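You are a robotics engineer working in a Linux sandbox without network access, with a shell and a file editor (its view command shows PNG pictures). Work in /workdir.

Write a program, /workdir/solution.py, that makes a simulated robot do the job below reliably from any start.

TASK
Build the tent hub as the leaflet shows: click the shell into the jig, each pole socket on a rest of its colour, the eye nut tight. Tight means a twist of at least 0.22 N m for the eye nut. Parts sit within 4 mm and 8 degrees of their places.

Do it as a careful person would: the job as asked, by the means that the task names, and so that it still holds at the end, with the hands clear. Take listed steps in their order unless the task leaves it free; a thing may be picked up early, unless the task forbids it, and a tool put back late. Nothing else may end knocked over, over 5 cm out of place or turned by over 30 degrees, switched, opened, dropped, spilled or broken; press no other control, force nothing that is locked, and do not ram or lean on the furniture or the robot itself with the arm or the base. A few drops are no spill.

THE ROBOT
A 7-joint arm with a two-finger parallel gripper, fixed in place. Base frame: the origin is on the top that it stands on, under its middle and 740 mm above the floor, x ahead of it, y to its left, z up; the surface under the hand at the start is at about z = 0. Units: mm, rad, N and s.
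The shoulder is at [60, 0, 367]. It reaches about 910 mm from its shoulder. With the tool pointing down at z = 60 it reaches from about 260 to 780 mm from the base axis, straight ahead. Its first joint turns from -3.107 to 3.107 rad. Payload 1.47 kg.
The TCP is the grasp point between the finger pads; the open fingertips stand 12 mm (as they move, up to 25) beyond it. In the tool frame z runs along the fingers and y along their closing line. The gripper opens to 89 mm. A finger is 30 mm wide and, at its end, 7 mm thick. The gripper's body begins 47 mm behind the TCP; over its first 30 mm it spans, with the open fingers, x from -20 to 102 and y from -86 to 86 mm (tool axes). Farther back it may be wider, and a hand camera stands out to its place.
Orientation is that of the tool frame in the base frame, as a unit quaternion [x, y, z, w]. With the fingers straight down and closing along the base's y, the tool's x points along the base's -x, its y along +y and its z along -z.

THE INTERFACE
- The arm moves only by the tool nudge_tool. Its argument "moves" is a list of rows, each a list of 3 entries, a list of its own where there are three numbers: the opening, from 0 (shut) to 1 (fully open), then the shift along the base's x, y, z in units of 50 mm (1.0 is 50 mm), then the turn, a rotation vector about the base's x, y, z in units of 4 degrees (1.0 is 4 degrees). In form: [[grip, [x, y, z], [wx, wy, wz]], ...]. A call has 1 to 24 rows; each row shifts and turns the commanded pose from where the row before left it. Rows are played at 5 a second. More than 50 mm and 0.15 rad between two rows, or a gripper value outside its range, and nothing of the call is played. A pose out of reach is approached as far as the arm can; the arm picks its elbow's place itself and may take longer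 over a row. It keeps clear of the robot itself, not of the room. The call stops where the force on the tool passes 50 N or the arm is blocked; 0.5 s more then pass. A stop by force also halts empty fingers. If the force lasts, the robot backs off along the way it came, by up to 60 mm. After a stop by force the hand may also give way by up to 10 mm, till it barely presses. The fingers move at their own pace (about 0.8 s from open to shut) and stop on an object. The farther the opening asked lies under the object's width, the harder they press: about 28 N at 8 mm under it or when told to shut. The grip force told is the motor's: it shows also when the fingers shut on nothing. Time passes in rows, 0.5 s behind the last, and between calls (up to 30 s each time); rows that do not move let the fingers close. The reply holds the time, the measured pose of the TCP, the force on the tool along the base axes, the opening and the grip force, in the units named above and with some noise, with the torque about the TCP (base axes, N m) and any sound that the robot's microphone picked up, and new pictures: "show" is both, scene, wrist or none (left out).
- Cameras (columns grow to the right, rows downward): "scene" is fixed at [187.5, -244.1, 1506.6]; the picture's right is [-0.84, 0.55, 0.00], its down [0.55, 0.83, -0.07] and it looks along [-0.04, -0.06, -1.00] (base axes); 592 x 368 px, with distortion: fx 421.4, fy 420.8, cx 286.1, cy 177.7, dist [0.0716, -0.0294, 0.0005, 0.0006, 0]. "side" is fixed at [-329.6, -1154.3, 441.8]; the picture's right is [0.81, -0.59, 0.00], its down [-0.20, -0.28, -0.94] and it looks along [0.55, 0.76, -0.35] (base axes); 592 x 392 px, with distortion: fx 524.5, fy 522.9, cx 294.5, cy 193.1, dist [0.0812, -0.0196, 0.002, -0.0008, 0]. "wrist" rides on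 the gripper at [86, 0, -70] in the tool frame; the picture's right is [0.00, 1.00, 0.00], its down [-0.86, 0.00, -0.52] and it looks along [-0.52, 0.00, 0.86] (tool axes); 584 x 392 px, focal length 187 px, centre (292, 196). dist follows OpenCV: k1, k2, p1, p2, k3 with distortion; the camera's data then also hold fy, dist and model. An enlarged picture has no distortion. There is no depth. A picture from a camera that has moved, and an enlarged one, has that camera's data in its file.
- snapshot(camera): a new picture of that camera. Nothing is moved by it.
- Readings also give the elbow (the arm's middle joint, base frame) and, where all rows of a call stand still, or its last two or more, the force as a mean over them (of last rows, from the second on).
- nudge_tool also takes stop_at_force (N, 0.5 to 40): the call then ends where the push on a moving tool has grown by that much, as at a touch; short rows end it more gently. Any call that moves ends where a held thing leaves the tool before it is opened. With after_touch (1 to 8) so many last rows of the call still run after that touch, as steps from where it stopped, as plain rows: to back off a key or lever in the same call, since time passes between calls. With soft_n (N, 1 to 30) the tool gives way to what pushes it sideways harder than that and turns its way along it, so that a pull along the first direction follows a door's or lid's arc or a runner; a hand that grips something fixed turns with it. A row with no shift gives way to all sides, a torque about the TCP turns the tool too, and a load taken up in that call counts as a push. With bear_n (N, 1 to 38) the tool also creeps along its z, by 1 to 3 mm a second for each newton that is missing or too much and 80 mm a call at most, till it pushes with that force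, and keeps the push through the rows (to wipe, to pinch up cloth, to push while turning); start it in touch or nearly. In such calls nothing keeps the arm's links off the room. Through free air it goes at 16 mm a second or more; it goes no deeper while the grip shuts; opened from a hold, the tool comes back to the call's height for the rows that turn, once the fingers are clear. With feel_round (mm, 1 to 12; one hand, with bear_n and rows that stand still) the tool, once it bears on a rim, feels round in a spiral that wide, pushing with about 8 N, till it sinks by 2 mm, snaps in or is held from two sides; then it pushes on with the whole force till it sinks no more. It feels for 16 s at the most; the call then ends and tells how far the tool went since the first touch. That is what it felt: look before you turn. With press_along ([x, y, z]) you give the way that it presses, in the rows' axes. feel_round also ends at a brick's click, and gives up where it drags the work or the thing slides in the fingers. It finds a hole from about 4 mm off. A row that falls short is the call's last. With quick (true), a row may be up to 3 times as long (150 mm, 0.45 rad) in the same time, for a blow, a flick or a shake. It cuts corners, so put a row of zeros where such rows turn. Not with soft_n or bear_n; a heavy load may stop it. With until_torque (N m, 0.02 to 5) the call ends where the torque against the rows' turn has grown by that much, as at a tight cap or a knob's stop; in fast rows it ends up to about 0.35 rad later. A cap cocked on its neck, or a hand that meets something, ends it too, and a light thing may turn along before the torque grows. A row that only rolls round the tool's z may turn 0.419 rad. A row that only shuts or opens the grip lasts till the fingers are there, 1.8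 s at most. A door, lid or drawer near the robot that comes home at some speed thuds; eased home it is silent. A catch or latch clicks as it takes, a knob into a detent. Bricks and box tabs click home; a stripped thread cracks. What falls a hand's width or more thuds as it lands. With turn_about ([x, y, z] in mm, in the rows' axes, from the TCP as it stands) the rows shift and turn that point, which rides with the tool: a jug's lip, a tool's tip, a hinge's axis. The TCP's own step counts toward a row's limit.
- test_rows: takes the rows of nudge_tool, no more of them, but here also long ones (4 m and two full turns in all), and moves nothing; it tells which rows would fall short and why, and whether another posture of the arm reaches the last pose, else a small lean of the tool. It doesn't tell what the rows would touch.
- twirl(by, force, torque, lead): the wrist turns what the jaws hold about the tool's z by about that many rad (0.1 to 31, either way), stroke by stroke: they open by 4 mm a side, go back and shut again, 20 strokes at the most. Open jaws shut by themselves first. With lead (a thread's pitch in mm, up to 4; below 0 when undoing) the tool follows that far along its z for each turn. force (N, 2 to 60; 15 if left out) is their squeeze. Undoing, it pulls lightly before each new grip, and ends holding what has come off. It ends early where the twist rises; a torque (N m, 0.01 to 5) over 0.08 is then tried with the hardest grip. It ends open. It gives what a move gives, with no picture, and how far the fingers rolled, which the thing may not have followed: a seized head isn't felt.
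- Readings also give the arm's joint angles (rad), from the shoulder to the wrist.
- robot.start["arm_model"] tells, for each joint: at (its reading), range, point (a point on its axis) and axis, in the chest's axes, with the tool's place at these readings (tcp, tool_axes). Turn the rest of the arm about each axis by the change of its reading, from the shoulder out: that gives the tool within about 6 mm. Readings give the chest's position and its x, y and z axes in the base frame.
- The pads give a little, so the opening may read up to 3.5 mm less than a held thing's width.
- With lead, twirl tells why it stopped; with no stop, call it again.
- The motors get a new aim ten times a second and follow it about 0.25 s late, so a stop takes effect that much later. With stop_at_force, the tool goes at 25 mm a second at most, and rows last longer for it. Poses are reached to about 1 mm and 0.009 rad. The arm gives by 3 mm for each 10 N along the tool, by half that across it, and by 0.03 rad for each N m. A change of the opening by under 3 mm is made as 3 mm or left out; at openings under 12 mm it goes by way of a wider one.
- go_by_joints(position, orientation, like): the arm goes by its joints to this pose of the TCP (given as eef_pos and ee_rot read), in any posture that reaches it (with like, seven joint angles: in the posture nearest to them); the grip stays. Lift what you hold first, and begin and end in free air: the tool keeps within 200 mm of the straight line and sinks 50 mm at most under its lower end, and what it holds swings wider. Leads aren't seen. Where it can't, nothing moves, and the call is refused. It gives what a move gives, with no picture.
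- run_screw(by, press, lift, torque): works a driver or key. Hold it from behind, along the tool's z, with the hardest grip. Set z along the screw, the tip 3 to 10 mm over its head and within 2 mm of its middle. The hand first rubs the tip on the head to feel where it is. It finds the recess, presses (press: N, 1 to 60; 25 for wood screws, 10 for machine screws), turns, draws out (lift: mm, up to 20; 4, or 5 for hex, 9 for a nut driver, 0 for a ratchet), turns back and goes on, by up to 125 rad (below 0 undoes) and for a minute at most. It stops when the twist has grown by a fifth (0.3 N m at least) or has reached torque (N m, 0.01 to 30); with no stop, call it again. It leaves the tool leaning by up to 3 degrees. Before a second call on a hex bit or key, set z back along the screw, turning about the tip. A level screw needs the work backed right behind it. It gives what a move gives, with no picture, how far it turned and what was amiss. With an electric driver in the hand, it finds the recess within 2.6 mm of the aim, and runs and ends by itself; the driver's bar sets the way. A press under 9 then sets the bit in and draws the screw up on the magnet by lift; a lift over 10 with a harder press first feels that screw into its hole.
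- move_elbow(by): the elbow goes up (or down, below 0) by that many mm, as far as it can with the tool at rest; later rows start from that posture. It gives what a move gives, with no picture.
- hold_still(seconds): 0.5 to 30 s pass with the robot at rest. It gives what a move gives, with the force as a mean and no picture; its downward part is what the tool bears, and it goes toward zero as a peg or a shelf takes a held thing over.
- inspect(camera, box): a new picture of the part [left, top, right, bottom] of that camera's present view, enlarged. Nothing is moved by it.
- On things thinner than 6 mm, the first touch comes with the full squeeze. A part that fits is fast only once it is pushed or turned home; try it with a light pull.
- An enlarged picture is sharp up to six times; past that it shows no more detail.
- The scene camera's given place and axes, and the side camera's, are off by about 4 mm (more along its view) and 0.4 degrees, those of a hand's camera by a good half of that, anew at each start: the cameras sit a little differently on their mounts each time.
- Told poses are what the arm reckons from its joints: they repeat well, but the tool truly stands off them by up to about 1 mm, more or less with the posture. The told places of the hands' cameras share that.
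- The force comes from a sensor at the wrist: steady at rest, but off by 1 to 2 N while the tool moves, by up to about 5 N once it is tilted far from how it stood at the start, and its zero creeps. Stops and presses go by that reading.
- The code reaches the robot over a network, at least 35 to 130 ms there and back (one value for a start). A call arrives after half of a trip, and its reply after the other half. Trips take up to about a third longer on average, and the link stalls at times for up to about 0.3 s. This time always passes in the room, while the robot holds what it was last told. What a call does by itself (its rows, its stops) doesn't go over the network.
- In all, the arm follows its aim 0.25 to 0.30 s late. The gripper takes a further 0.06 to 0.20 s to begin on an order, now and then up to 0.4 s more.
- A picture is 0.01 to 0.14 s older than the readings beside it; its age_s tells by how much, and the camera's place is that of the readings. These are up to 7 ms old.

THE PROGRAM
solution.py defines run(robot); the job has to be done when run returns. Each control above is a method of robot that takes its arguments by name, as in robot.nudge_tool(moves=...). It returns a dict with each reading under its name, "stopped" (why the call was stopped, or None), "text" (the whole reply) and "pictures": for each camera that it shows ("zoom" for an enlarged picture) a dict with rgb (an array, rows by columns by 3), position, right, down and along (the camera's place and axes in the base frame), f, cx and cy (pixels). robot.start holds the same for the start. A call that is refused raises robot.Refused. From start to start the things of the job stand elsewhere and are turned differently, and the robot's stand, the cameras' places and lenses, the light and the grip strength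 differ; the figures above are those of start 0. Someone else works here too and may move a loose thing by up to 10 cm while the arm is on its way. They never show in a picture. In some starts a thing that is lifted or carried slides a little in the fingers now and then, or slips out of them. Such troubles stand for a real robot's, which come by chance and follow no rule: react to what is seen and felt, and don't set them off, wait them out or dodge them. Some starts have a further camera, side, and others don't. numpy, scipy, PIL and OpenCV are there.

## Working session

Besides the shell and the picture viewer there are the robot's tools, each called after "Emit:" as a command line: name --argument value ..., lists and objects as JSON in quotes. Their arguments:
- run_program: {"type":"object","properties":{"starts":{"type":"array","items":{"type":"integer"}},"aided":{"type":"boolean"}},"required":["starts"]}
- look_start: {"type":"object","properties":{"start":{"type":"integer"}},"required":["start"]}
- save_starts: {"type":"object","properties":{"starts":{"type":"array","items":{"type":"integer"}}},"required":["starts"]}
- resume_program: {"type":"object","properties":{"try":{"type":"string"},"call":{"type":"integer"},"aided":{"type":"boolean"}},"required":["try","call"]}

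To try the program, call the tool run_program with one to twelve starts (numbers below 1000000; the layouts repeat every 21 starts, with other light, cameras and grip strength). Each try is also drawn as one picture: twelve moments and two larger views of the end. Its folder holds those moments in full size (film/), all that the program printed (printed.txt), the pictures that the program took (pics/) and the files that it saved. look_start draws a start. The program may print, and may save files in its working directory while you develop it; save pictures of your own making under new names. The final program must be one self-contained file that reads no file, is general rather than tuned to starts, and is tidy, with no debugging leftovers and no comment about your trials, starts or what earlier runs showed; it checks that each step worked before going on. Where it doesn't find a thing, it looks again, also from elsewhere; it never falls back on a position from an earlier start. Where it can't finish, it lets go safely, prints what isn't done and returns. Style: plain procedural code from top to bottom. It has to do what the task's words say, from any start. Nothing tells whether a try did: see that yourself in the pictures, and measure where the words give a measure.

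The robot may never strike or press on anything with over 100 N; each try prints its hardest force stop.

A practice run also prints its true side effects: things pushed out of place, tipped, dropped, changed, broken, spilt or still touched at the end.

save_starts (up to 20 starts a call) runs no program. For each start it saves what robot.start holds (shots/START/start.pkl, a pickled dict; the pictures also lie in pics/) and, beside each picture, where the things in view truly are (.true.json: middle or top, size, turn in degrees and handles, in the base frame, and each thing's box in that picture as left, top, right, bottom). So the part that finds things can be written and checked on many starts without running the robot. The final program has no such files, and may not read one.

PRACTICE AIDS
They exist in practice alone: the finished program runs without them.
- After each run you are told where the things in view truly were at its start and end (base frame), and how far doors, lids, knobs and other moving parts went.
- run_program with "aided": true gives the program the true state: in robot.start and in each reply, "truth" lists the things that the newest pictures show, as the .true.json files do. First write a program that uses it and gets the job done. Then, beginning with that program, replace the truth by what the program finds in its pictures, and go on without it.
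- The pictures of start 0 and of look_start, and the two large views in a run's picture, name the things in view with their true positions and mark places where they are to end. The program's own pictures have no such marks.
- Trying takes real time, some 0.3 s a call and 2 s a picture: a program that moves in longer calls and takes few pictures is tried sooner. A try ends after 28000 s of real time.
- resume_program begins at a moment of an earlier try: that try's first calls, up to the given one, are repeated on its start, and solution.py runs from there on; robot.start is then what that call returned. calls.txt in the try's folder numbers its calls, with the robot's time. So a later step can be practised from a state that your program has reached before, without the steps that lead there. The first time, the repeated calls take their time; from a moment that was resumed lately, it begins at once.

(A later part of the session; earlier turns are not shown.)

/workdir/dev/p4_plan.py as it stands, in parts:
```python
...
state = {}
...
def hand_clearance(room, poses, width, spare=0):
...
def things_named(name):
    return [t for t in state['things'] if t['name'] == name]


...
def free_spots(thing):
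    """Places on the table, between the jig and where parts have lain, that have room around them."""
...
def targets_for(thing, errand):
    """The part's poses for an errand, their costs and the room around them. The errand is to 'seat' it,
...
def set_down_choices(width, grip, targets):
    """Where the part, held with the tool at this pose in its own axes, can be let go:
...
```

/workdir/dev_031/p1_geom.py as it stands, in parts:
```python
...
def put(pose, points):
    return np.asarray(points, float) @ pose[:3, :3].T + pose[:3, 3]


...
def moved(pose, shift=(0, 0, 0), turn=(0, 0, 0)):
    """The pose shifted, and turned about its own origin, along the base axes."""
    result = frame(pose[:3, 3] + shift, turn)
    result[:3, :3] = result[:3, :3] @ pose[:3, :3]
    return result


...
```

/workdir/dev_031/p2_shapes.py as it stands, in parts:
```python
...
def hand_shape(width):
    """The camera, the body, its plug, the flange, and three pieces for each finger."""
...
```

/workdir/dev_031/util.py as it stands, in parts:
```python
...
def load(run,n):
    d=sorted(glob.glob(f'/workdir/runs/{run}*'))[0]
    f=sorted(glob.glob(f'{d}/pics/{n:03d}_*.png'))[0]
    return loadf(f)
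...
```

```bash
cd /workdir/dev; cat p7_task.py p8_run.py hooks.py
```

```text
# ---------------------------------------------------------------- handling the parts

PITCH = 1.25
THREAD = 8.2
TWIST = 0.33
GIVE = 0.2
FORK = 13
# How high over its place a part is lined up, just before it can meet anything.
ENTRY = {'shell': 17, 'buffer ring': 51, 'red socket': 24, 'blue socket': 24, 'cover': 42, 'washer': 24, 'eye nut': 18}


def holding():
    return state['held'] is not None and abs(state['width'] - state['held_width']) < 2.5 and state['reply']['grasp_force'] > 3


def grasp(robot, thing):
    """Shut the fingers on the part between them, gently on rubber. Tells whether it is there."""
    width, height, _ = GRIPS[kind_of(thing)]
    soft = thing['name'] == 'buffer ring'
    set_opening(robot, width - 4 if soft else 0)
    part = inv(state['tool']) @ thing['pose']
    part[1, 3] -= put(part, height * Z)[1]
    state.update(held=thing, held_width=width - 1.5 * soft, grip=inv(part))
    if not holding():
        state['held'] = None
    return holding()


def found_seated(thing):
    """Mark a part that needs no push or twist as seated, if it lies in one of its seats."""
    if thing['name'] not in ('shell', 'eye nut'):
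        for pose in seats_for(thing['name']):
            if alike(thing['pose'], pose):
                thing.update(pose=pose, seated=True)
    return 'seated' in thing


def pick(robot, thing, errand):
    """Go over a part, look at it closely and take it. Tells whether it is in the hand."""
    seen = False
    for _ in range(5):
        _, pose, joints, opening = plan_pick(thing, errand)
        if pose is None:
            return False
        hover = moved(pose, HOVER * Z)
        shift, turn = gap(state['tool'], hover)
        state['opening'] = opening
        if seen and np.linalg.norm(shift) < 45 and np.linalg.norm(turn) < 0.5:
            break
        if travel(robot, hover, joints):
            stay(robot)
            seen = examine(robot, thing)
            if not seen or found_seated(thing):
                return False
    else:
        return False
    state['tried'].append(pose)
    move(robot, [hover])
    if abs(state['width'] - opening) > 1.5:
        stay(robot)
    if move(robot, [moved(pose, 20 * Z)], 10, stop_at_force=6) and not lift(robot, pose[2, 3] - state['tool'][2, 3], step=3, stop_at_force=5):
        lift(robot, 1)
    if state['tool'][2, 3] < pose[2, 3] + 4 and grasp(robot, thing):
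        lift(robot, 35, step=10)
        return True
    set_opening(robot, opening)
    lift(robot, HOVER)
    return False


def let_go(robot):
    """Open the fingers and draw them up, noting where the part was left."""
    state['held']['pose'] = state['tool'] @ inv(state['grip'])
    state['held'] = None
    set_opening(robot, state['held_width'] + 8)
    lift(robot, HOVER, step=12)


def hover_for(target):
    """The tool's pose with the held part over its target, but drawn away from the robot's stand where that is near."""
    part = moved(target, HOVER * Z)
    room = depth(MODELS['stand']['shape'], put(part, corners_of(state['held']['name']))).min()
    return moved(part, max(20 - room, 0) * outward(part[:3, 3])) @ state['grip']


def carry(robot, errand):
    """Bring the held part over its target and measure it there. Gives the target, or None."""
    targets, looked = targets_for(state['held'], errand), False
    for _ in range(5):
        wrist, weight = (-2.6, 4) if (state['held']['name'], errand) == ('eye nut', 'seat') else (state['joints'][6], 0.5)
        choices = set_down_choices(state['held_width'], state['grip'], targets)
        if not choices or not holding():
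            return None
        _, target, joints = min(choices, key=lambda choice: choice[0] + weight * abs(choice[2][6] - wrist))
        hover = hover_for(target)
        shift, turn = gap(state['tool'], hover)
        if looked and np.linalg.norm(shift) < 25 and np.linalg.norm(turn) < 0.3:
            return target
        looked = travel(robot, hover, joints) and holding()
        if looked:
            examine_held(robot)
    return None


def height_over(target):
    return (state['tool'] @ inv(state['grip']) - target)[2, 3]


def set_down(robot, target, entry):
    """Line the held part up at the entry height and lower it till it touches."""
    above = moved(target @ state['grip'], entry * Z)
    move(robot, [hover_for(target)])
    if move(robot, [above], 10, stop_at_force=8):
        settle(robot, above, target[:3, 3] + entry * Z)
        lift(robot, -entry - 3, step=2.2, stop_at_force=4)


def put_on_table(robot, errand):
    """Stand the held part up, or lay it down, on a free spot."""
    for _ in range(3):
        target = carry(robot, errand)
        if target is None:
            return
        set_down(robot, target, 12)
        if holding() and height_over(target) < 5:
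            thing = state['held']
            let_go(robot)
            axis = thing['pose'][:3, 2]
            if errand == 'stand':
                thing['pose'] = moved(thing['pose'], -thing['pose'][2, 3] * Z, np.cross(axis, Z))
            thing['shifted'] = True
            return


def push(robot, thing):
    """Slide a part that can't be gripped into the open with the shut fingers. Tells whether that could be tried."""
    state['opening'] = 89
    if not any(travel(robot, vantage(middle_of(thing['name'], thing['pose']), 150, spin)) for spin in (0, 90, -90)):
        return False
    stay(robot)
    if not examine(robot, thing):
        return False
    if np.isfinite(plan_pick(thing, 'shift')[0]):
        return True
    set_opening(robot, 0)
    plan = plan_push(thing)
    if plan is None or not travel(robot, moved(plan[0], HOVER * Z), plan[1]):
        return False
    first, _, last = plan
    way = (last - first)[:3, 3]
    state['tried'].append(first)
    if not move(robot, [first], 3, stop_at_force=4):
        lift(robot, -1.3)
    move(robot, [moved(state['aim'], way)], 4, stop_at_force=8)
    thing['pose'] = moved(thing['pose'], 0.7 * (state['tool'] - first)[:3, 3] * [1, 1, 0])
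    move(robot, [moved(state['aim'], 3 * (Z - unit(way)))])
    lift(robot, HOVER, step=12)
    return True


def is_fast(robot):
    """Try what the fingers grip with a light pull."""
    rest, width = state['tool'], state['width']
    move(robot, [moved(rest, 2.2 * Z)], 1)
    if state['tool'][2, 3] > rest[2, 3] + 0.7 or abs(state['width'] - width) > 2:
        return False
    return move(robot, [rest])


def click_in(robot):
    """Press the shell home, giving way to the side, till it snaps in. Tells whether it holds."""
    for _ in range(20):
        move(robot, [moved(state['aim'], GIVE * state['force'] * [1, 1, 0] - 1.5 * Z)])
        if state['clicked'] or state['force'][2] > 36:
            break
    state['clicked'] = is_fast(robot)
    return state['clicked']


def wind(robot, angle, swing, offset=np.zeros(3), **options):
    """Turn the nut down its thread, giving way to what pushes the hand. The offset leads from the nut's axis
    to the tool, in the tool's axes. Tells whether the nut ran freely."""
    count = int(np.ceil(angle / 0.8))
    for _ in range(count):
        turn, arm = -angle / count * Z, state['tool'][:3, :3] @ offset
        shift = put(frame(turn=turn), arm) - arm + PITCH * turn / 2 / np.pi + GIVE * np.clip(state['force'] - 1.5 * Z, -4, 4)
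        if not move(robot, [moved(state['aim'], shift, turn)], swing=swing, **options):
            return False
    return True


def start_thread(robot):
    """Turn the nut, lightly pressed on the stud. Tells whether the thread has caught."""
    lift(robot, -1)
    wind(robot, 2.2 - state['joints'][6], 0.14, -inv(state['grip'])[:3, 3], until_torque=0.15)
    return is_fast(robot)


def goes_home(robot, target):
    """Get the held part, which touches near its seat, to stay there. Tells whether that worked."""
    name = state['held']['name']
    if name == 'eye nut':
        if height_over(target) < 4:
            return False
        state['grip'] = frame((height_over(target) - THREAD) * Z) @ state['grip']
        return start_thread(robot)
    if 'socket' in name:
        return -4 < height_over(target) < 7
    slack = 6.5 if name == 'shell' else 3
    if height_over(target) > slack:
        stay(robot, 2, bear_n=8, feel_round=3, press_along=[0, 0, -1])
        state['aim'] = moved(state['tool'], -2 * GIVE * state['force'])
        move(robot, [state['tool']])
    return height_over(target) < slack and holding() and (name != 'shell' or click_in(robot))


def straddle(robot, foot):
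    """Turn the open hand back by half a turn and set the fingers round the nut's eye, with some play,
    so that they turn it like a fork and can't lever the shell out of the jig."""
    _, height, below = GRIPS['standing nut']
    set_opening(robot, 52)
    pose = frame(foot + (height - below + fingertip(FORK)) * Z, (heading(state['tool'][:3, 1]) - np.pi / 2) * Z) @ frame(turn=np.pi * Y)
    move(robot, [moved(pose, turn=turn * Z) for turn in np.linspace(0, np.pi * (state['joints'][6] > 0.4), 4)], swing=0.14)
    set_opening(robot, FORK)


def tighten(robot, foot):
    """Run the started nut down in half turns, then grip it and twist it tight. The foot is the middle of its
    lower face; gives that point at the end."""
    for _ in range(24):
        straddle(robot, foot)
        first, zero = state['joints'][6], state['reply']['torque'][2]
        free = wind(robot, 2 - first, 0.066, until_torque=0.1)
        move(robot, [moved(state['aim'], turn=(FORK - GRIPS['standing nut'][0]) / 30 * Z)])
        if not (free and state['clicked']):
            set_opening(robot, 0)
        for _ in range(0 if free else 45):
            if state['reply']['torque'][2] - zero < TWIST:
                wind(robot, 0.02, 0.02)
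        tight = state['reply']['torque'][2] - zero >= TWIST
        if not (state['clicked'] or click_in(robot)):
            raise RuntimeError('the shell has come loose from the jig')
        foot = np.append(state['aim'][:2, 3], foot[2] - PITCH * (state['joints'][6] - first) / 2 / np.pi)
        if tight:
            return foot
    raise RuntimeError('the eye nut does not get tight')


def seat(robot):
    """Put the held part in its place on the jig and let go."""
    thing, name = state['held'], state['held']['name']
    for _ in range(3):
        target = carry(robot, 'seat')
        if target is None:
            return
        set_down(robot, target, ENTRY[name])
        if holding() and goes_home(robot, target):
            break
        move(robot, [moved(state['aim'], max(ENTRY[name] - height_over(target), 0) * Z), hover_for(target)], 10)
    else:
        return
    if name == 'eye nut':
        state['held'] = None
        end = tighten(robot, (state['tool'] @ inv(state['grip']))[:3, 3])
        set_opening(robot, 52)
        lift(robot, HOVER, step=12)
        if abs(end[2] - target[2, 3]) > 3.5:
            raise RuntimeError('the eye nut has jammed before its seat')
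    else:
        let_go(robot)
    state['aim'] = state['tool']
    if name == 'shell':
        jig_pose()[:2, 3] = target[:2, 3] = (target[:2, 3] + thing['pose'][:2, 3]) / 2
    if name == 'buffer ring':
        target = seats_for(name)[0]
    if name in ('shell', 'eye nut') or in_place(robot, thing, target):
        thing.update(pose=target, seated=True)


def next_errand(loose):
    """The loose part that is easiest to go on with, and what to do with it."""
    plans = []
    for thing in loose:
        errand = 'stand' if kind_of(thing) == 'eye nut' else 'seat'
        plans.append((plan_pick(thing, errand)[0], thing, errand))
    cost, thing, errand = min(plans, key=lambda plan: plan[0])
    if cost < 14 or np.isfinite(cost) and thing.get('shifted'):
        return thing, errand
    shift, other = min(((plan_pick(t, 'shift')[0], t) for t in loose), key=lambda plan: plan[0])
    if np.isfinite(shift):
        return other, 'shift'
    return thing, errand if np.isfinite(cost) else 'push'


def handle(robot, thing, errand):
    """Do one errand with a part. A part that slips away or can't be got at is forgotten, to be looked for anew."""
    if errand == 'push':
        if not push(robot, thing):
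            forget(thing)
    elif pick(robot, thing, errand):
        if errand == 'seat':
            seat(robot)
        if holding():
            put_on_table(robot, 'shift' if errand == 'seat' else errand)
        if holding():
            raise RuntimeError(f"the {thing['name']} could not be set down")
        if state['held']:
            thing['pose'], state['held'] = state['tool'] @ inv(state['grip']), None
            forget(thing)


def mount(robot, name):
    """Bring all parts of one kind into their places."""
    fruitless = 0
    for _ in range(12 + 4 * PARTS[name][0]):
        loose = [t for t in things_named(name) if 'seated' not in t]
        if name in missing() and not (fruitless and loose):
            seek(robot, name, fruitless)
            fruitless = fruitless + 1 if name in missing() else 0
            if fruitless == 3:
                raise RuntimeError(f'the {name} was not found')
        elif loose:
            handle(robot, *next_errand(loose))
        else:
            return
    raise RuntimeError(f'the {name} could not be fitted')


def sockets_stay(robot):
    """Look at all sockets once more from above. One that has left its seat is forgotten."""
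    doubtful = things_named('red socket') + things_named('blue socket')
    state['opening'] = 89
    for spin in (0, 90, -90, 45):
        if doubtful and travel(robot, station(jig_pose()[:3, 3] + 150 * Z, spin, 12)):
            stay(robot)
            doubtful = [thing for thing in doubtful if not in_place(robot, thing, thing['pose'])]
    for thing in doubtful:
        forget(thing)
    return not doubtful


def mount_sockets(robot):
    for _ in range(3):
        mount(robot, 'red socket')
        mount(robot, 'blue socket')
        if sockets_stay(robot):
            return
    raise RuntimeError('the sockets do not stay in their seats')


def begin(robot):
    start, wrist = robot.start, robot.start['pictures']['wrist']
    state.clear()
    state.update(bias=np.zeros(3), clicked=False)
    note(start)
    state['bias'] = wrist['position'] - put(state['tool'], WRIST_CAMERA)
    note(start)
    state.update(arm=start['arm_model'], chest=frame(start['chest position']), aim=state['tool'], opening=89.0,
                 held=None, refused=[], tried=[], doubted=[], lost={}, table=[], things=[dict(name='stand', pose=np.eye(4))],
                 cameras=start['pictures'], fix={camera: np.eye(4) for camera in start['pictures']},
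                 mount=inv(state['tool']) @ axes_of(wrist), surveyed=False)


def withdraw(robot):
    """Set down what is still held and raise the hand clear of the work."""
    if holding() and 'seated' not in state['held']:
        put_on_table(robot, 'shift')
    if holding():
        lift(robot, -state['tool'][2, 3], step=5, stop_at_force=4)
        let_go(robot)
    lift(robot, max(220 - state['tool'][2, 3], 0))


def run(robot):
    begin(robot)
    steps = ['shell', 'buffer ring', 'sockets', 'cover', 'washer', 'eye nut']
    try:
        learn_room(robot)
        survey(robot, PARTS)
        while steps:
            if steps[0] == 'sockets':
                mount_sockets(robot)
            else:
                mount(robot, steps[0])
            steps.pop(0)
        print('The tent hub is built and the eye nut is tight.')
    except (RuntimeError, robot.Refused) as trouble:
        print(f"Stopped: {trouble}. Not done: {', '.join(steps)}.")
    withdraw(robot)


# ---- development hooks
import pickle as _pickle, time as _time, re as _re
_LOG = []
_calls = [0]
_truth = {}
_say = open('trace.txt', 'w')
def SAY(*a): print(*a, file=_say, flush=True)
def _p(pose): return '%s tilt %.1f yaw %.1f' % (pose[:3, 3].round(1), np.arccos(np.clip(abs(pose[2, 2]), 0, 1)) / DEG, heading(pose[:3, 0] if abs(pose[2,2])>.7 else pose[:3, 2]) / DEG)
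_NAMES = {'hub shell': 'shell', 'hub cover': 'cover', 'thick washer': 'washer', 'red pole socket': 'red socket', 'blue pole socket': 'blue socket'}
def TRUTH():
    for t in state['things']: SAY('   thing', t['name'], _p(t['pose']), t.get('mark', ''))
def CHECKPOINT(robot, label):
    SAY('CHECKPOINT', label, 'call', _calls[0])
    _pickle.dump({k: v for k, v in state.items() if k not in ('reply', 'cameras')}, open('cp%d.pkl' % _calls[0], 'wb'))
class _Robot:
    def __init__(self, robot): self.r = robot; self.start = robot.start; self.Refused = robot.Refused
    def __getattr__(self, name):
        def call(**kw):
            _calls[0] += 1; _after()
            try: r = getattr(self.r, name)(**kw)
            except self.r.Refused as e:
                SAY(_calls[0], name, 'REFUSED', e); _calls[0] -= 1; raise
            if 'eef_pos' in r:
                extra = [l for l in r['text'].split('\n') if not _re.match(r"time_s|eef_pos|ee_rot|contact_f|torque:|gripper_w|grasp_f|joint|elbow|chest|stopped in|truth", l)]
                opts = {k: (np.round(v, 2) if np.ndim(v) else round(v, 2)) for k, v in kw.items() if k not in ('moves', 'position', 'orientation', 'like')}
                SAY(_calls[0], name[:5], len(kw.get('moves', [])) or '', opts or '', 't%.0f' % r['time_s'], np.array(r['eef_pos']), 'F', r['contact_force'], 'T', r['torque'][2], 'w', r['gripper_width'], r['grasp_force'],
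                    np.round(r['joint angles'], 2) if name == 'go_by_joints' else '', (r['stopped'] or '')[:60], ' | '.join(extra)[:300])
            for t in r.get('truth', []) if isinstance(r.get('truth'), list) else []:
                _truth.setdefault('all', {})[(t['name'], tuple(t['centre']))] = t
            if 'truth' in r: _truth['last'] = r['truth']
            return r
        return call
def _things(): return [dict(name=t['name'], pose=t['pose'].copy(), seated=t.get('seated'), held=t is state['held']) for t in state['things']]
def _after():
    if _LOG and 'after' not in _LOG[-1]: _LOG[-1]['after'] = dict(things=_things(), grip=state.get('grip'))
_take = take
def take(robot, camera, centre, zoom):
    v = _take(robot, camera, centre, zoom)
    _LOG.append(dict(camera=camera, call=_calls[0], tool=state['tool'].copy(), width=state['width'], pose=v['pose'].copy(), fix=state['fix'][camera].copy(),
                     f=v['f'], centre=v['centre'], joints=state['joints'], things=_things(),
                     held=state['held'] and state['held']['name'], grip=state.get('grip'), truth=_truth.get('last')))
    SAY(_calls[0], 'picture', len(_LOG) - 1, camera, 'zoom %.1f' % zoom)
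    return v
def _wrap(name, before=None, after=None):
    f = globals()[name]
    def g(*a, **k):
        t0 = _time.process_time(); b = before(*a, **k) if before else None
        r = f(*a, **k)
        s = after(r, b, *a, **k) if after else ''
        if s is not None: SAY('  >', name, s, '(%.1fs)' % (_time.process_time() - t0))
        return r
    globals()[name] = g
_wrap('refit', None, lambda r, b, view, thing, reach: '%s q %.2f %s moved %s' % (thing['name'], r[1], _p(r[0]), (r[0] - thing['pose'])[:3, 3].round(1)))
_wrap('examine_held', lambda robot: inv(state['grip']), lambda r, b, robot: '%s %s %s change %s turn %s q %s' % (state['held']['name'], r, inv(state['grip'])[:3, 3].round(1), gap(b, inv(state['grip']))[0].round(1), (gap(b, inv(state['grip']))[1] / DEG).round(1), np.round([_qs[-11], max(_qs[-11:-2]), *_qs[-2:]], 2)))
def _slide(b):
    name = state['held']['name']; out = ''
    for t in _truth.get('last') or []:
        mid = middle_of(name, state['tool'] @ b) if name != 'eye nut' else put(state['tool'] @ b, 25.7 * Z)
        if _NAMES.get(t['name'], t['name']) == name and np.linalg.norm(np.array(t['centre']) - mid) < 45:
            d = np.array(t['centre']) - mid
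            out += ' TRUE d %s tool %s tilt %s tooltilt %.0f' % (d.round(1), (d @ state['tool'][:3, :3]).round(1), t.get('tilt'), np.arccos(-state['tool'][2, 2]) / DEG)
    return out
_wrap('examine_held', lambda robot: inv(state['grip']), lambda r, b, robot: _slide(b) or None)
_wrap('tighten', None, lambda r, b, robot, axis: 'end %s' % r.round(1))
_wrap('plan_pick', None, lambda r, b, thing, errand: '%s %s cost %.1f %s op %s' % (thing['name'], errand, r[0], r[1] is not None and _p(r[1]), r[3]))
_wrap('route', None, lambda r, b, *a: 'NONE' if r is None else None)
_wrap('survey', None, lambda r, b, *a: 'missing %s' % missing())
_wrap('locate', None, lambda r, b, views, name, c: '%s mark %.2f %s' % (name, r[0], r[2] is not None and _p(r[2])))
_wrap('learn_room', None, lambda r, b, robot: 'jig %s fix %s %s' % (_p(jig_pose()), state['fix']['wrist'][:3, 3].round(1), state['rests']))
_wrap('in_place', None, lambda r, b, robot, thing, seat: '%s %s q %.2f off %s turn %s' % (thing['name'], r, _lastfit[1], gap(seat, _lastfit[0])[0].round(1), (gap(seat, _lastfit[0])[1] / DEG).round(1)))
_wrap('set_down', None, lambda r, b, robot, target, entry: 'left %.1f part %s target %s' % (height_over(target), _p(state['tool'] @ inv(state['grip'])), _p(target)))
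_wrap('adopt', lambda s, l: list(state['things']), lambda r, b, s, l: ' | '.join('%s %s' % (t['name'], _p(t['pose'])) for t in state['things'] if not any(t is o for o in b)) + ' best left: %s' % [(round(m, 2), n, p[:3, 3].round()) for m, n, p in sorted(s, key=lambda x: -x[0]) if n in missing() and not overlaps(n, p)][:2])
_wrap('handle', lambda robot, thing, errand: CHECKPOINT(robot, 'handle ' + thing['name']), lambda *a: None)
_wrap('pick', None, lambda r, b, robot, thing, errand: '%s %s %s' % (thing['name'], errand, r))
_wrap('plan_push', None, lambda r, b, thing: '%s %s' % (thing['name'], r and (_p(r[0]), r[2][:3, 3].round())))
_lastfit = [None, 0]; _qs = []
_fit = fit
def fit(*a):
    _lastfit[:] = _fit(*a); _qs.append(_lastfit[1]); return tuple(_lastfit)
_lastq = [0]
_quality = quality
def quality(*a):
    _lastq[0] = _quality(*a); return _lastq[0]
_run = run
def run(robot):
    np.set_printoptions(precision=2, suppress=True, linewidth=200, legacy='1.25')
    try:
        _run(_Robot(robot))
    finally:
        _pickle.dump(state.get('cameras'), open('cameras.pkl', 'wb'))
        _after()
        _pickle.dump(dict(log=_LOG, state={k: v for k, v in state.items() if k not in ('cameras', 'reply')}), open('log.pkl', 'wb'))
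def RESUME(robot, path, at):
    state.clear(); state.update(_pickle.load(open(path, 'rb')))
    state['cameras'] = _pickle.load(open(path.rsplit('/', 1)[0] + '/cameras.pkl', 'rb'))
    _calls[0] = at + 1
    state.setdefault('tried', []); state.setdefault('clicked', True)
    stay(robot)
```

```bash
cd /workdir/dev; cat p3_vision.py; cat x12.py; cat off.py; cat t_cp.py
```

```text
# ---------------------------------------------------------------- finding things in pictures

def axes_of(picture):
    pose = frame(picture['position'])
    pose[:3, :3] = Rotation.from_matrix(np.array([picture[k] for k in ('right', 'down', 'along')]).T).as_matrix()
    return pose


def view_of(picture, pose, screens=()):
    """A picture with its camera's pose and the (shape, pose) pairs that may hide things in it."""
    rgb = cv2.GaussianBlur(picture['rgb'].astype(np.float32), (0, 0), 0.8)
    return dict(rgb=rgb, tone=np.sqrt(rgb / 255), pose=pose, f=picture['f'], screens=list(screens),
                centre=np.array([picture['cx'], picture['cy']]) - 0.5, size=np.array(rgb.shape[1::-1]))


def project(view, points):
    local = put(inv(view['pose']), points)
    return view['centre'] + view['f'] * local[..., :2] / np.maximum(local[..., 2:], 1)


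def pixel_size(view, point):
    return max(put(inv(view['pose']), point)[2], 30) / view['f']


def sample(image, pixels, border=cv2.BORDER_CONSTANT):
    pixels = np.asarray(pixels, np.float32).clip(-9999, 9999)
    return cv2.remap(image, pixels, None, cv2.INTER_LINEAR, borderMode=border)


def in_sight(view, points):
    pixels = project(view, points)
    seen = np.all((pixels > 2) & (pixels < view['size'] - 3), axis=-1)
    for shape, pose in view['screens']:
        seen[seen] = ~hidden(shape, put(inv(pose), points[seen]), put(inv(pose), view['pose'][:3, 3]))
    return seen


def edges_of(view, name, pose, step):
    """A thing's outline in the base frame, where it lies in the picture, and its direction there."""
    points, ways = outline(MODELS[name]['shape'], put(inv(pose), view['pose'][:3, 3]), step)
    points, ahead = put(pose, points), put(pose, points + ways)
    pixels = project(view, points)
    return points, pixels, unit(project(view, ahead) - pixels)


def tinted(name, rgb):
    """Whether these colours can be those of the thing."""
    red, green, blue = np.moveaxis(rgb + 4, -1, 0)
    grey = np.maximum(red, blue) < 1.5 * np.minimum(red, blue)
    return {'red socket': (red > 1.65 * green) & (green - blue < 0.3 * (red - blue)),
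            'blue socket': blue > 1.35 * red,
            'buffer ring': (green > 1.7 * blue) & (red < 1.6 * green),
            'washer': (red > 1.3 * blue) & (green > 1.15 * blue) | (red > 225),
            'jig': (red > 1.3 * blue) & (green > 1.1 * blue) | (blue > 200) & (red > 250),
            'socket rest': (red > 1.3 * blue) & (green > 1.1 * blue) | (blue > 200) & (red > 250),
            'shell': (np.abs(red - blue) < 0.4 * green + 14) & (green < 125)}.get(name, grey)


def edge_field(view, blur):
    """Per pixel, the strength of the edge there times the cosine and sine of twice its angle."""
    key = ('field', round(blur * 2))
    if key not in view:
        scale = max(round(blur * 2) / 2, 1)
        tone = cv2.GaussianBlur(view['tone'], (0, 0), 0.5 * scale)
        gx, gy = (cv2.Sobel(tone, cv2.CV_32F, i, 1 - i, scale=scale / 4) for i in (1, 0))
        tensor = np.dstack([(gy * gy - gx * gx).sum(2), -2 * (gx * gy).sum(2), (gx * gx + gy * gy).sum(2)])
        tensor = cv2.GaussianBlur(tensor, (0, 0), 0.6 * scale)
        view[key] = tensor[..., :2] / (tensor[..., 2:] + 0.06 ** 2)
    return view[key]


def agreement(view, name, pose, shifts, grain):
    """How well the picture's edges agree with the thing's outline at each shift of the pose."""
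    size = MODELS[name]['size']
    points, _, ways = edges_of(view, name, pose, max(size / 12, 2))
    if not len(points):
        return np.zeros(len(shifts))
    keep = np.linspace(0, len(points) - 1, min(len(points), int(40 + size))).astype(int)
    points, (u, v) = points[keep], ways[keep].T
    field = edge_field(view, 0.8 * grain / pixel_size(view, points.mean(0)))
    camera = inv(view['pose'])
    local = put(camera, points).astype(np.float32) + (shifts @ camera[:3, :3].T).astype(np.float32)[:, None]
    found = sample(field, view['centre'].astype(np.float32) + view['f'] * local[..., :2] / np.maximum(local[..., 2:], 1))
    return (found[..., 0] @ (u * u - v * v) + found[..., 1] @ (2 * u * v)) / len(points)


def grid(radius, step):
    line = np.arange(-int(radius / step), int(radius / step) + 1) * step
    points = np.stack(np.meshgrid(line, line, [0.0]), -1).reshape(-1, 3)
    return points[np.linalg.norm(points, axis=1) <= radius]


def level_attitudes(name, grain):
    """The thing lying on the table at the origin, turned every way."""
    thing = MODELS[name]
    return [frame(turn=turn * Z) @ thing['lying'] for turn in np.arange(0, thing['repeat'] or 1e-6, 1.5 * grain / thing['size'])]


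def search(views, name, places, grain, count=1, attitudes=None, facing=None):
    """The best (score, pose) pairs of a thing at one of the places: level or in one of the attitudes,
    and turned any way or facing a point."""
    thing, view, corners = MODELS[name], views[-1], corners_of(name)
    attitudes = attitudes or level_attitudes(name, grain)
    places = places[np.any([in_sight(v, places + 10 * Z) for v in views], axis=0)]
    cell_size = 0.25 * min(v['pose'][2, 3] for v in views)
    cells = np.floor(places[:, 0] / cell_size) * 1000 + np.floor(places[:, 1] / cell_size)
    results = []
    for cell, attitude in product(np.unique(cells), attitudes):
        middle = places[cells == cell].mean(0)
        pose, shifts = moved(attitude, middle), places[cells == cell] - middle
        shifts = shifts[shifts[:, 2] + put(pose, corners)[:, 2].min() > -4]
        if not len(shifts) or facing is not None and unit(facing - middle) @ pose[:3, 1] > -0.5:
            continue
        if len(thing['painted']):
            colours = sample(view['rgb'], project(view, put(pose, thing['painted'][::2]) + shifts[:, None]))
            shifts = shifts[(tinted(name, colours) & colours.any(-1)).mean(1) > 0.55]
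        if len(shifts):
            scores = np.mean([agreement(v, name, pose, shifts, grain) for v in views], axis=0)
            results += [(scores[i], moved(pose, shifts[i])) for i in np.argsort(-scores)[:1 if len(attitudes) > 1 else 8]]
    best = []
    for score, pose in sorted(results, key=lambda result: -result[0]):
        if len(best) < count and all(np.linalg.norm(middle_of(name, pose) - middle_of(name, other)) > 15 for _, other in best):
            best.append((score, pose))
    return best


def middle_of(name, pose):
    return put(pose, inv(MODELS[name]['lying'])[:3, 3] * Z)


def measure(view, name, pose, reach):
    """Match the outline with the nearest edges. Gives, for each point that is in sight, its place,
    the direction across the outline, how far the edge lies that way (mm) and the edge's weight."""
    scale = pixel_size(view, middle_of(name, pose))
    points, pixels, ways = edges_of(view, name, pose, max(1.2, 3 * scale))
    seen = in_sight(view, points)
    points, pixels, ways = points[seen], pixels[seen], ways[seen]
    if len(points) < 12:
        return np.zeros((0, 3)), np.zeros((0, 3)), np.zeros(0), np.zeros(0)
    across = ways[:, ::-1] * [1, -1]
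    span = int(np.clip(reach / scale, 2, 30))
    steps = np.arange(-span - 2, span + 3)
    left, mid, right = (sample(view['tone'], (pixels + a * ways)[:, None] + steps[:, None] * across[:, None],
                               cv2.BORDER_REPLICATE) for a in (-1.5, 0, 1.5))
    profile = (left + mid + right) / 3
    slope = np.linalg.norm(profile[:, 2:] - profile[:, :-2], axis=-1)
    inner = slope[:, 1:-1]
    crooked = np.linalg.norm(right - left, axis=-1)[:, 2:-2]
    strength = (inner >= slope[:, 2:]) * (inner >= slope[:, :-2]) * inner / (inner + crooked + 0.035)
    row, best = np.arange(len(points)), (strength * np.exp(-(steps[2:-2] / span) ** 2)).argmax(1)
    a, b, c = slope[row, best], slope[row, best + 1], slope[row, best + 2]
    offset = steps[2:-2][best] + np.clip(0.5 * (a - c) / (a - 2 * b + c - 1e-9), -0.5, 0.5)
    local = put(inv(view['pose']), points)
    normal = np.column_stack([across, -(across * local[:, :2]).sum(1) / local[:, 2]])
    length = np.linalg.norm(normal, axis=1)
    normal = normal @ view['pose'][:3, :3].T / length[:, None]
    return points, normal, offset * local[:, 2] / view['f'] / length, strength[row, best]


def solve(slopes, offsets, weights, slack, drift, reach):
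    """Robust least squares, with each unknown held to its first value within its slack."""
    step, hold = np.zeros(len(slack)), 1 / np.asarray(slack, float) ** 2
    for _ in range(6):
        w = weights / (1 + ((offsets - slopes @ step) / max(reach / 3, 0.2)) ** 2)
        step = np.linalg.solve(slopes.T @ (slopes * w[:, None]) + np.diag(hold), slopes.T @ (w * offsets) - hold * drift)
    return step


def fit(views, name, pose, slack, reaches=(3, 2, 1.2, 0.8, 0.6)):
    """Refine a pose on the edges in the views. The slack tells how far it may shift (mm) and turn
    (rad) along the three axes. Gives the pose and the share of its outline that the last view shows."""
    drift = np.zeros(6)
    for reach in reaches:
        pivot = middle_of(name, pose)
        points, normals, offsets, weights = map(np.concatenate, zip(*(measure(v, name, pose, reach) for v in views)))
        if not len(points):
            return pose, 0
        slopes = np.hstack([normals, np.cross(points - pivot, normals)])
        step = solve(slopes, offsets, weights * 300 * len(views) / len(points), slack, drift, reach)
        pose = frame(pivot + step[:3], step[3:]) @ frame(-pivot) @ pose
        drift += step
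    return pose, quality(views[-1], name, pose)


def quality(view, name, pose):
    """From 0 to 1: how well the edges and the colour in the view bear out this pose."""
    tolerance = max(0.7, 1.2 * pixel_size(view, middle_of(name, pose)))
    _, _, offsets, weights = measure(view, name, pose, 2 * tolerance)
    painted = put(pose, MODELS[name]['painted'])
    painted = painted[in_sight(view, painted)]
    if not len(offsets):
        return 0
    good = np.mean(weights * np.exp(-(offsets / tolerance) ** 2))
    if len(painted) < 3 or view.get('edges only'):
        return good
    return good if tinted(name, sample(view['rgb'], project(view, painted)[None])).mean() >= 0.5 else 0.6 * good


def calibrate(views, jig):
    """Fit the jig's pose and the error of the camera's mount together, on views from several sides."""
    told, fix, drift = [view['pose'] for view in views], np.eye(4), np.zeros(12)
    for reach in (8, 6, 4, 3, 2, 1.5, 1, 1):
        parts = []
        for view, pose in zip(views, told):
            view['pose'] = pose @ fix
            points, normals, offsets, weights = measure(view, 'jig', jig, reach)
            axes, eye = view['pose'][:3, :3], view['pose'][:3, 3]
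            parts.append((np.hstack([normals, np.cross(points - jig[:3, 3], normals),
                                     -normals @ axes, -np.cross(points - eye, normals) @ axes]), offsets, weights))
        step = solve(*map(np.concatenate, zip(*parts)), [20, 20, 0.01, 1e-5, 1e-5, 0.2] + [3] * 3 + [0.006] * 3, drift, reach)
        jig, fix, drift = moved(jig, step[:3], step[3:6]), fix @ frame(step[6:9], step[9:]), drift + step
    for view, pose in zip(views, told):
        view['pose'] = pose @ fix
    return jig, fix


def share_seen(view, name, pose):
    points = edges_of(view, name, pose, MODELS[name]['size'] / 10)[0]
    return in_sight(view, points).sum() / max(len(points), 1)
def run(robot):
    import glob, os
    r = robot.hold_still(seconds=0.5)
    wanted = [l.split() for l in open('/workdir/dev/resume.txt') if l.strip()]
    def off(w):
        s = _pickle.load(open('/workdir/runs/%s/cp%s.pkl' % tuple(w[:2]), 'rb'))
        return np.abs(s['joints'] - r['joint angles']).max()
    w = min(wanted, key=off); print('resume', w, off(w))
    RESUME(robot, '/workdir/runs/%s/cp%s.pkl' % tuple(w[:2]), int(w[2]))
    assert off(w) < 0.06
    steps = ['shell', 'buffer ring', 'sockets', 'cover', 'washer', 'eye nut']
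    if any(t.get('seated') for t in things_named('cover')): steps = steps[3:]
    if len(w) > 3: steps = steps[:steps.index(w[3].replace('_', ' ')) + 1]
    for step in steps:
        mount_sockets(robot) if step == 'sockets' else mount(robot, step)
    CHECKPOINT(robot, 'done')
    print('done')
import sys,time,pickle,json,glob; sys.path.insert(0,'/workdir/dev')
from util import load,loadf,save
from truth import things as true_things, JIG
for f in ('p1_geom','p2_shapes','p3_vision','p4_plan','p5_move','p6_find','tr'): exec(compile(open(f'/workdir/dev/{f}.py').read(),f,'exec'))
np.set_printoptions(precision=2, suppress=True, linewidth=200)
def draw(v,items,gamma=0.8,im=None):
    im=(255*(v['rgb']/255.)**gamma).astype(np.uint8) if im is None else im
    for name,pose in items:
        P,uv,_=edges_of(v,name,pose,2*pixel_size(v,middle_of(name,pose))); uv=uv[in_sight(v,P)].round().astype(int)
        im[uv[:,1],uv[:,0]]=(0,255,0)
    return im
def openrun(run):
    d=sorted(glob.glob(f'/workdir/runs/{run}*'))[0]
    L=pickle.load(open(glob.glob(d+'/**/log.pkl',recursive=True)[0],'rb'))
    L['files']=sorted(glob.glob(d+'/pics/*zoom*.png'))[-len(L['log']):]; L['start']=int(d.split('start')[-1].split('_')[0]); return L
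def getview(L,n,final=True):
    e=L['log'][n]; p=loadf(L['files'][n]); fix=L['state']['fix'][e['camera']] if final else e['fix']
    v=view_of(p,axes_of(p)@fix,[(MODELS[t['name']]['shape'],t['pose']) for t in e['things'] if t['name'] in('stand','leaflet')]+[(hand_shape(e['width'])[1:],e['tool'])])
    v['e']=e; return v
import sys,glob,pickle,time; sys.path.insert(0,'/workdir/dev')
for f in ('p1_geom','p2_shapes','p3_vision','p4_plan'): exec(compile(open(f'/workdir/dev/{f}.py').read(),f,'exec'))
np.set_printoptions(precision=2, suppress=True, linewidth=200)
state.update(pickle.load(open(sys.argv[1],'rb'))); name=sys.argv[2]
print('refused',[r[:3,3] for r in state['refused']]); state['refused']=[]
t=[t for t in things_named(name) if 'seated' not in t][0]
cost,pose,j,op=plan_pick(t,'seat'); grip=inv(t['pose'])@pose
ch=set_down_choices(GRIPS[name][0],grip,targets_for(t,'seat'))
state.update(held=t,tool=moved(pose,35*Z),joints=j,width=GRIPS[name][0]); load=put(inv(grip),corners_of(name))
for c,target,jj in ch[:3]:
    goal=moved(target@grip,HOVER*Z); print(c,goal[:3,3],goal[:3,2],goal[:3,0],jj,postures(goal[None],jj), route(goal,jj,load) is not None)
    things=others(t); room, open_room = (room_near((state['tool'][:3, 3] + goal[:3, 3]) / 2, 4, some) for some in (things, [t for t in things if t['name'] != 'stand']))
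    for h in (0,40,100,200):
      for out,low in ((0,0),(70,0),(130,1)):
        w=way_out(goal,goal[2,3]+h,out,low); st=np.linspace(w[:2],w[1:],12)
        print('  ',h,out,low,hand_clearance(room,st[:,1-low],18,-3).min().round(1),hand_clearance(room,w[2:],18,10).round(1),clearance(open_room,put_all(st[:,1-low],load),5).min().round(1),depth(MODELS['stand']['shape'],put_all(st.reshape(-1,4,4),load)).min().round(1),postures(w[1:],jj)[1])
    break
```

```bash
cd /workdir; tail -30 runs/037_start39/trace.txt | cut -c1-260; echo; tail -30 runs/037_start40/trace.txt | cut -c1-260; ls runs/037_start39 | head -30
```

```text
  > plan_pick blue socket shift cost inf False op None (0.8s)
170 nudge 1  t366 [189.7 293.2 150.2] F [-0.1, 0.5, -0.3] T 0.01 w 0.0 22.8   mean force: [-0.13, 0.44, -0.19]
  > plan_push blue socket ('[158.3 307.6  38.6] tilt 0.0 yaw 7.5', array([166., 249.,  39.])) (1.3s)
171 go_by   t370 [159.8 307.2  96.8] F [-0.1, 0.1, -0.3] T 0.01 w 0.0 22.2 [ 1.2   0.1   0.05  2.77 -0.02  0.27  1.14]  
172 nudge 20 {'stop_at_force': 4} t374 [159.9 307.6  39.1] F [-0.2, 0.4, 0.1] T 0.0 w 0.0 22.4   
173 nudge 15 {'stop_at_force': 8} t378 [167.6 249.3  39.2] F [-0.2, 0.7, 0.0] T 0.0 w 0.0 22.7   
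174 nudge 1  t379 [166.7 251.7  41.2] F [-0.1, 0.3, -0.2] T 0.0 w 0.0 22.7   
175 nudge 5  t380 [167.  251.4  99.1] F [-0.1, 0.2, -0.3] T 0.0 w 0.0 22.7   
  > plan_pick blue socket seat cost inf False op None (0.6s)
  > plan_pick blue socket shift cost 18.6 [189.9 156.8  33.8] tilt 43.0 yaw -83.3 op 24.3 (0.8s)
CHECKPOINT handle blue socket call 175
  > plan_pick blue socket shift cost 18.6 [189.9 156.8  33.8] tilt 43.0 yaw -83.3 op 24.3 (0.8s)
176 nudge 4  t384 [194.3 315.6  98.7] F [-0.2, 0.2, -0.3] T 0.0 w 24.1 0.2   
177 go_by   t387 [235.9 210.7  91.4] F [-0.4, 0.5, -0.1] T -0.01 w 24.1 0.1 [-0.04  0.19  0.47  2.81  1.33  0.69  0.52]  
178 nudge 3  t388 [191.5 157.4  91.4] F [-0.1, 0.4, 0.0] T 0.0 w 24.1 0.1   
179 nudge 1  t389 [191.4 157.4  91.4] F [-0.1, 0.4, -0.1] T 0.0 w 24.1 0.1   mean force: [-0.11, 0.4, -0.04]
180 picture 39 wrist zoom 2.8
  > refit blue socket q 0.66 [174.8 196.4   9. ] tilt 90.0 yaw -71.2 moved [ 2.8 -8.1  0. ] (0.5s)
  > refit socket rest q 0.39 [ 13.8 278.8  -0. ] tilt 0.0 yaw -2.2 moved [ 0.3 -0.7 -0. ] (0.6s)
  > plan_pick blue socket shift cost 14.2 [193.2 148.8  32.8] tilt 42.2 yaw -75.7 op 24.3 (1.0s)
181 nudge 1  t392 [195.  148.1  90.5] F [-0.1, 0.5, -0.2] T 0.0 w 24.1 0.1   
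182 nudge 4 {'stop_at_force': 6} t394 [195.3 149.   53.2] F [0.0, 0.4, 0.0] T 0.01 w 24.1 0.1   
183 nudge 7 {'stop_at_force': 5} t396 [194.8 149.   31.7] F [0.0, 0.4, 0.0] T 0.02 w 24.1 0.0   
184 nudge 1  t397 [194.9 149.   31.8] F [0.2, 0.4, 0.5] T 0.03 w 18.1 28.1   mean force: [0.15, 0.47, 0.33]
185 nudge 4  t399 [194.5 148.9  67.2] F [0.0, 0.5, -0.5] T 0.03 w 18.1 28.0   
  > pick blue socket shift True (3.2s)
186 nudge 14 {'stop_at_force': 4} t402 [194.3 148.7  31.9] F [0.0, 0.5, 1.1] T 0.01 w 18.1 27.9  stopped in row 9: the force on the tool changed by as much a 
187 nudge 1  t403 [194.3 148.7  31.9] F [0.1, 0.4, 0.0] T 0.02 w 25.9 0.0   mean force: [0.06, 0.44, 0.25]
188 nudge 5  t404 [193.9 148.6  90. ] F [0.0, 0.2, -0.2] T 0.01 w 25.9 0.1   
189 nudge 5  t406 [194.9 149.1 150.8] F [-0.1, 0.4, -0.2] T 0.01 w 25.9 0.0   out of reach, approached as far as the arm can: row 3 (row 3: the arm would meet the robot's body; short by 17.0 mm and 0.0 rad)

109 nudge 4 {'stop_at_force': 8} t264 [ 364.1 -114.1   68.1] F [-0.4, 0.4, -0.7] T 0.01 w 17.6 27.8   
110 nudge 13 {'stop_at_force': 4} t268 [ 363.8 -113.9   45.2] F [-0.3, -0.3, 0.5] T 0.01 w 17.6 28.6  stopped in row 13: the force on the tool changed by as much  
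  > set_down left 1.1 part [ 365.  -109.6   27.1] tilt 88.4 yaw -105.0 target [ 364.8 -109.5   26. ] tilt 88.5 yaw -105.0 (0.0s)
111 nudge 1  t269 [ 363.8 -113.9   45.2] F [-0.2, 0.0, 0.1] T 0.01 w 25.6 0.0   mean force: [-0.19, 0.02, 0.17]
112 nudge 5  t271 [ 363.2 -113.6  103. ] F [0.5, 0.1, 0.1] T 0.01 w 25.6 0.0   
113 picture 40 wrist zoom 2.7
  > in_place red socket True q 0.41 off [ 0.4 -1.5  0. ] turn [-0.4  0.1 -0.1] (0.0s)
  > plan_pick red socket seat cost 16.9 [193.2 -83.6  34.5] tilt 36.2 yaw -87.3 op 24.3 (1.6s)
  > plan_pick red socket shift cost 9.1 [ 193.3 -111.    31.3] tilt 42.0 yaw -80.3 op 29.8 (0.9s)
CHECKPOINT handle red socket call 113
  > plan_pick red socket shift cost 9.1 [ 193.3 -111.    31.3] tilt 42.0 yaw -80.3 op 29.8 (0.8s)
114 go_by   t278 [ 192.7 -110.3   89.2] F [0.7, -0.5, -0.6] T 0.09 w 25.6 0.0 [-1.17  0.22  0.17  2.72  0.3   0.92  0.15]  
115 nudge 1  t279 [ 192.8 -110.3   89.1] F [0.7, -0.9, -0.5] T 0.07 w 29.6 0.1   mean force: [0.61, -0.53, -0.55]
116 picture 41 wrist zoom 2.6
  > refit red socket q 0.64 [186.7 -73.2   9. ] tilt 89.8 yaw -80.0 moved [ 0.2 -1.9  0. ] (0.6s)
  > refit socket rest q 0.39 [177.5 152.9  -0. ] tilt 0.0 yaw -45.9 moved [-0.8 -2.3 -0. ] (0.5s)
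  > refit blue socket q 0.48 [181.5  -9.2   9. ] tilt 90.0 yaw 131.9 moved [ 0.4 -0.5 -0. ] (0.0s)
  > refit blue socket q 0.35 [261.9 233.8   9. ] tilt 89.9 yaw 113.0 moved [ 1.2 -3.8 -0. ] (0.0s)
  > refit blue socket q 0.57 [302.9 318.4   9. ] tilt 89.9 yaw -5.6 moved [-0.3  1.5 -0. ] (0.0s)
  > plan_pick red socket shift cost 7.5 [ 193.7 -112.8   31.3] tilt 42.0 yaw -80.0 op 29.8 (0.9s)
117 nudge 1  t282 [ 194.2 -111.9   89.1] F [0.7, -0.9, -0.3] T 0.07 w 29.6 0.2   
118 nudge 4 {'stop_at_force': 6} t284 [ 193.6 -111.7   51.3] F [0.7, -0.7, -0.5] T 0.08 w 29.6 0.1   
119 nudge 7 {'stop_at_force': 5} t286 [ 193.9 -111.9   31.3] F [0.5, -0.8, 0.3] T 0.06 w 29.6 0.1   
120 nudge 1  t287 [ 193.9 -112.3   31.3] F [0.6, -0.9, 0.2] T 0.06 w 17.9 27.9   mean force: [0.6, -0.82, 0.21]
121 nudge 4  t289 [ 193.7 -111.3   66.1] F [0.7, -0.5, -0.7] T 0.08 w 17.9 28.2   
  > pick red socket shift True (3.2s)
122 nudge 14 {'stop_at_force': 4} t292 [ 193.4 -111.8   31.1] F [0.5, -0.5, 1.3] T 0.06 w 17.9 27.8  stopped in row 10: the force on the tool changed by as much  
123 nudge 1  t293 [ 193.4 -111.8   31. ] F [0.5, -0.7, -0.2] T 0.06 w 25.9 0.1   mean force: [0.45, -0.64, 0.17]
124 nudge 5  t294 [ 193.3 -111.5   88.9] F [0.5, -0.3, -1.0] T 0.06 w 25.9 0.1   
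125 nudge 5  t296 [ 193.7 -111.6  220. ] F [0.6, -0.5, -0.4] T 0.07 w 25.9 0.1   
calls.txt
cameras.pkl
cp113.pkl
cp129.pkl
cp148.pkl
cp166.pkl
cp175.pkl
cp28.pkl
cp54.pkl
cp73.pkl
cp93.pkl
film
film.png
log.pkl
pics
printed.txt
solution.py
trace.txt
```

```bash
cd /workdir/dev; cat > t_bug.py <<'E'
import sys,glob,pickle,time; sys.path.insert(0,'/workdir/dev')
for f in ('p1_geom','p2_shapes','p3_vision','p4_plan'): exec(compile(open(f'/workdir/dev/{f}.py').read(),f,'exec'))
np.set_printoptions(precision=2, suppress=True, linewidth=200)
for run,name in (('037_start39','blue socket'),('037_start40','red socket')):
    L=pickle.load(open(f'/workdir/runs/{run}/log.pkl','rb')); state.update(L['state'])
    t=[t for t in things_named(name) if 'seated' not in t]
    t=min(t,key=lambda t:np.linalg.norm((t['pose']-state['tool'])[:2,3]))
    t['pose']=moved(t['pose'],35*Z)
    print(run,t['pose'],state['grip'],state['held_width'])
    tg=targets_for(t,'shift'); poses,costs,room=tg
    tools=poses@state['grip']
    print(free_spots(t), tools[0], hand_clearance(room,tools,state['held_width']+7).max())
    print(len(set_down_choices(state['held_width'],state['grip'],tg)))
    print([ (put(tools[0],s['corners'])[:,2].min()).round(2) for s in hand_shape(state['held_width']+7)])
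E
python3 t_bug.py
```

```text
037_start39 [[  0.     0.95   0.32 174.67]
 [  0.     0.32  -0.95 196.3 ]
 [ -1.     0.    -0.    44.11]
 [  0.     0.     0.     1.  ]] [[  0.67  -0.09   0.74 -22.85]
 [ -0.06  -1.    -0.06   1.92]
 [  0.74  -0.    -0.67  50.98]
 [  0.     0.     0.     1.  ]] 17.8
[[518.76 401.47   0.  ]
 [ 39.77 427.95   0.  ]
 [475.01 379.23   0.  ]
 [234.89  44.11   0.  ]
 [549.44 333.76   0.  ]
 [247.91  93.34   0.  ]] [[  0.74  -0.    -0.67 569.74]
 [ -0.06  -1.    -0.06 403.36]
 [ -0.67   0.09  -0.74  31.85]
 [  0.     0.     0.     1.  ]] -7.383636594839539
0
[np.float64(7.33), np.float64(44.53), np.float64(112.64), np.float64(110.45), np.float64(1.22), np.float64(13.26), np.float64(35.12), np.float64(3.93), np.float64(17.07), np.float64(38.6)]
037_start40 [[  0.     0.98   0.17 186.26]
 [ -0.     0.17  -0.98 -72.74]
 [ -1.     0.     0.    43.81]
 [  0.     0.     0.     1.  ]] [[  0.67  -0.     0.74 -22.18]
 [ -0.    -1.    -0.     0.04]
 [  0.74  -0.    -0.67  40.53]
 [  0.     0.     0.     1.  ]] 17.8
[[ 533.03 -222.71    0.  ]
 [ 526.82 -199.46   -0.  ]
 [ 279.83 -211.08   -0.  ]
 [ 389.25 -350.85    0.  ]
 [ 498.01 -168.15   -0.  ]
 [ 525.07   17.31    0.  ]] [[   0.74   -0.     -0.67  573.56]
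 [  -0.     -1.     -0.   -222.67]
 [  -0.67    0.     -0.74   31.18]
 [   0.      0.      0.      1.  ]] -7.383636594839539
0
[np.float64(7.32), np.float64(48.02), np.float64(113.46), np.float64(113.76), np.float64(2.04), np.float64(14.6), np.float64(36.08), np.float64(2.15), np.float64(14.75), np.float64(36.21)]
```

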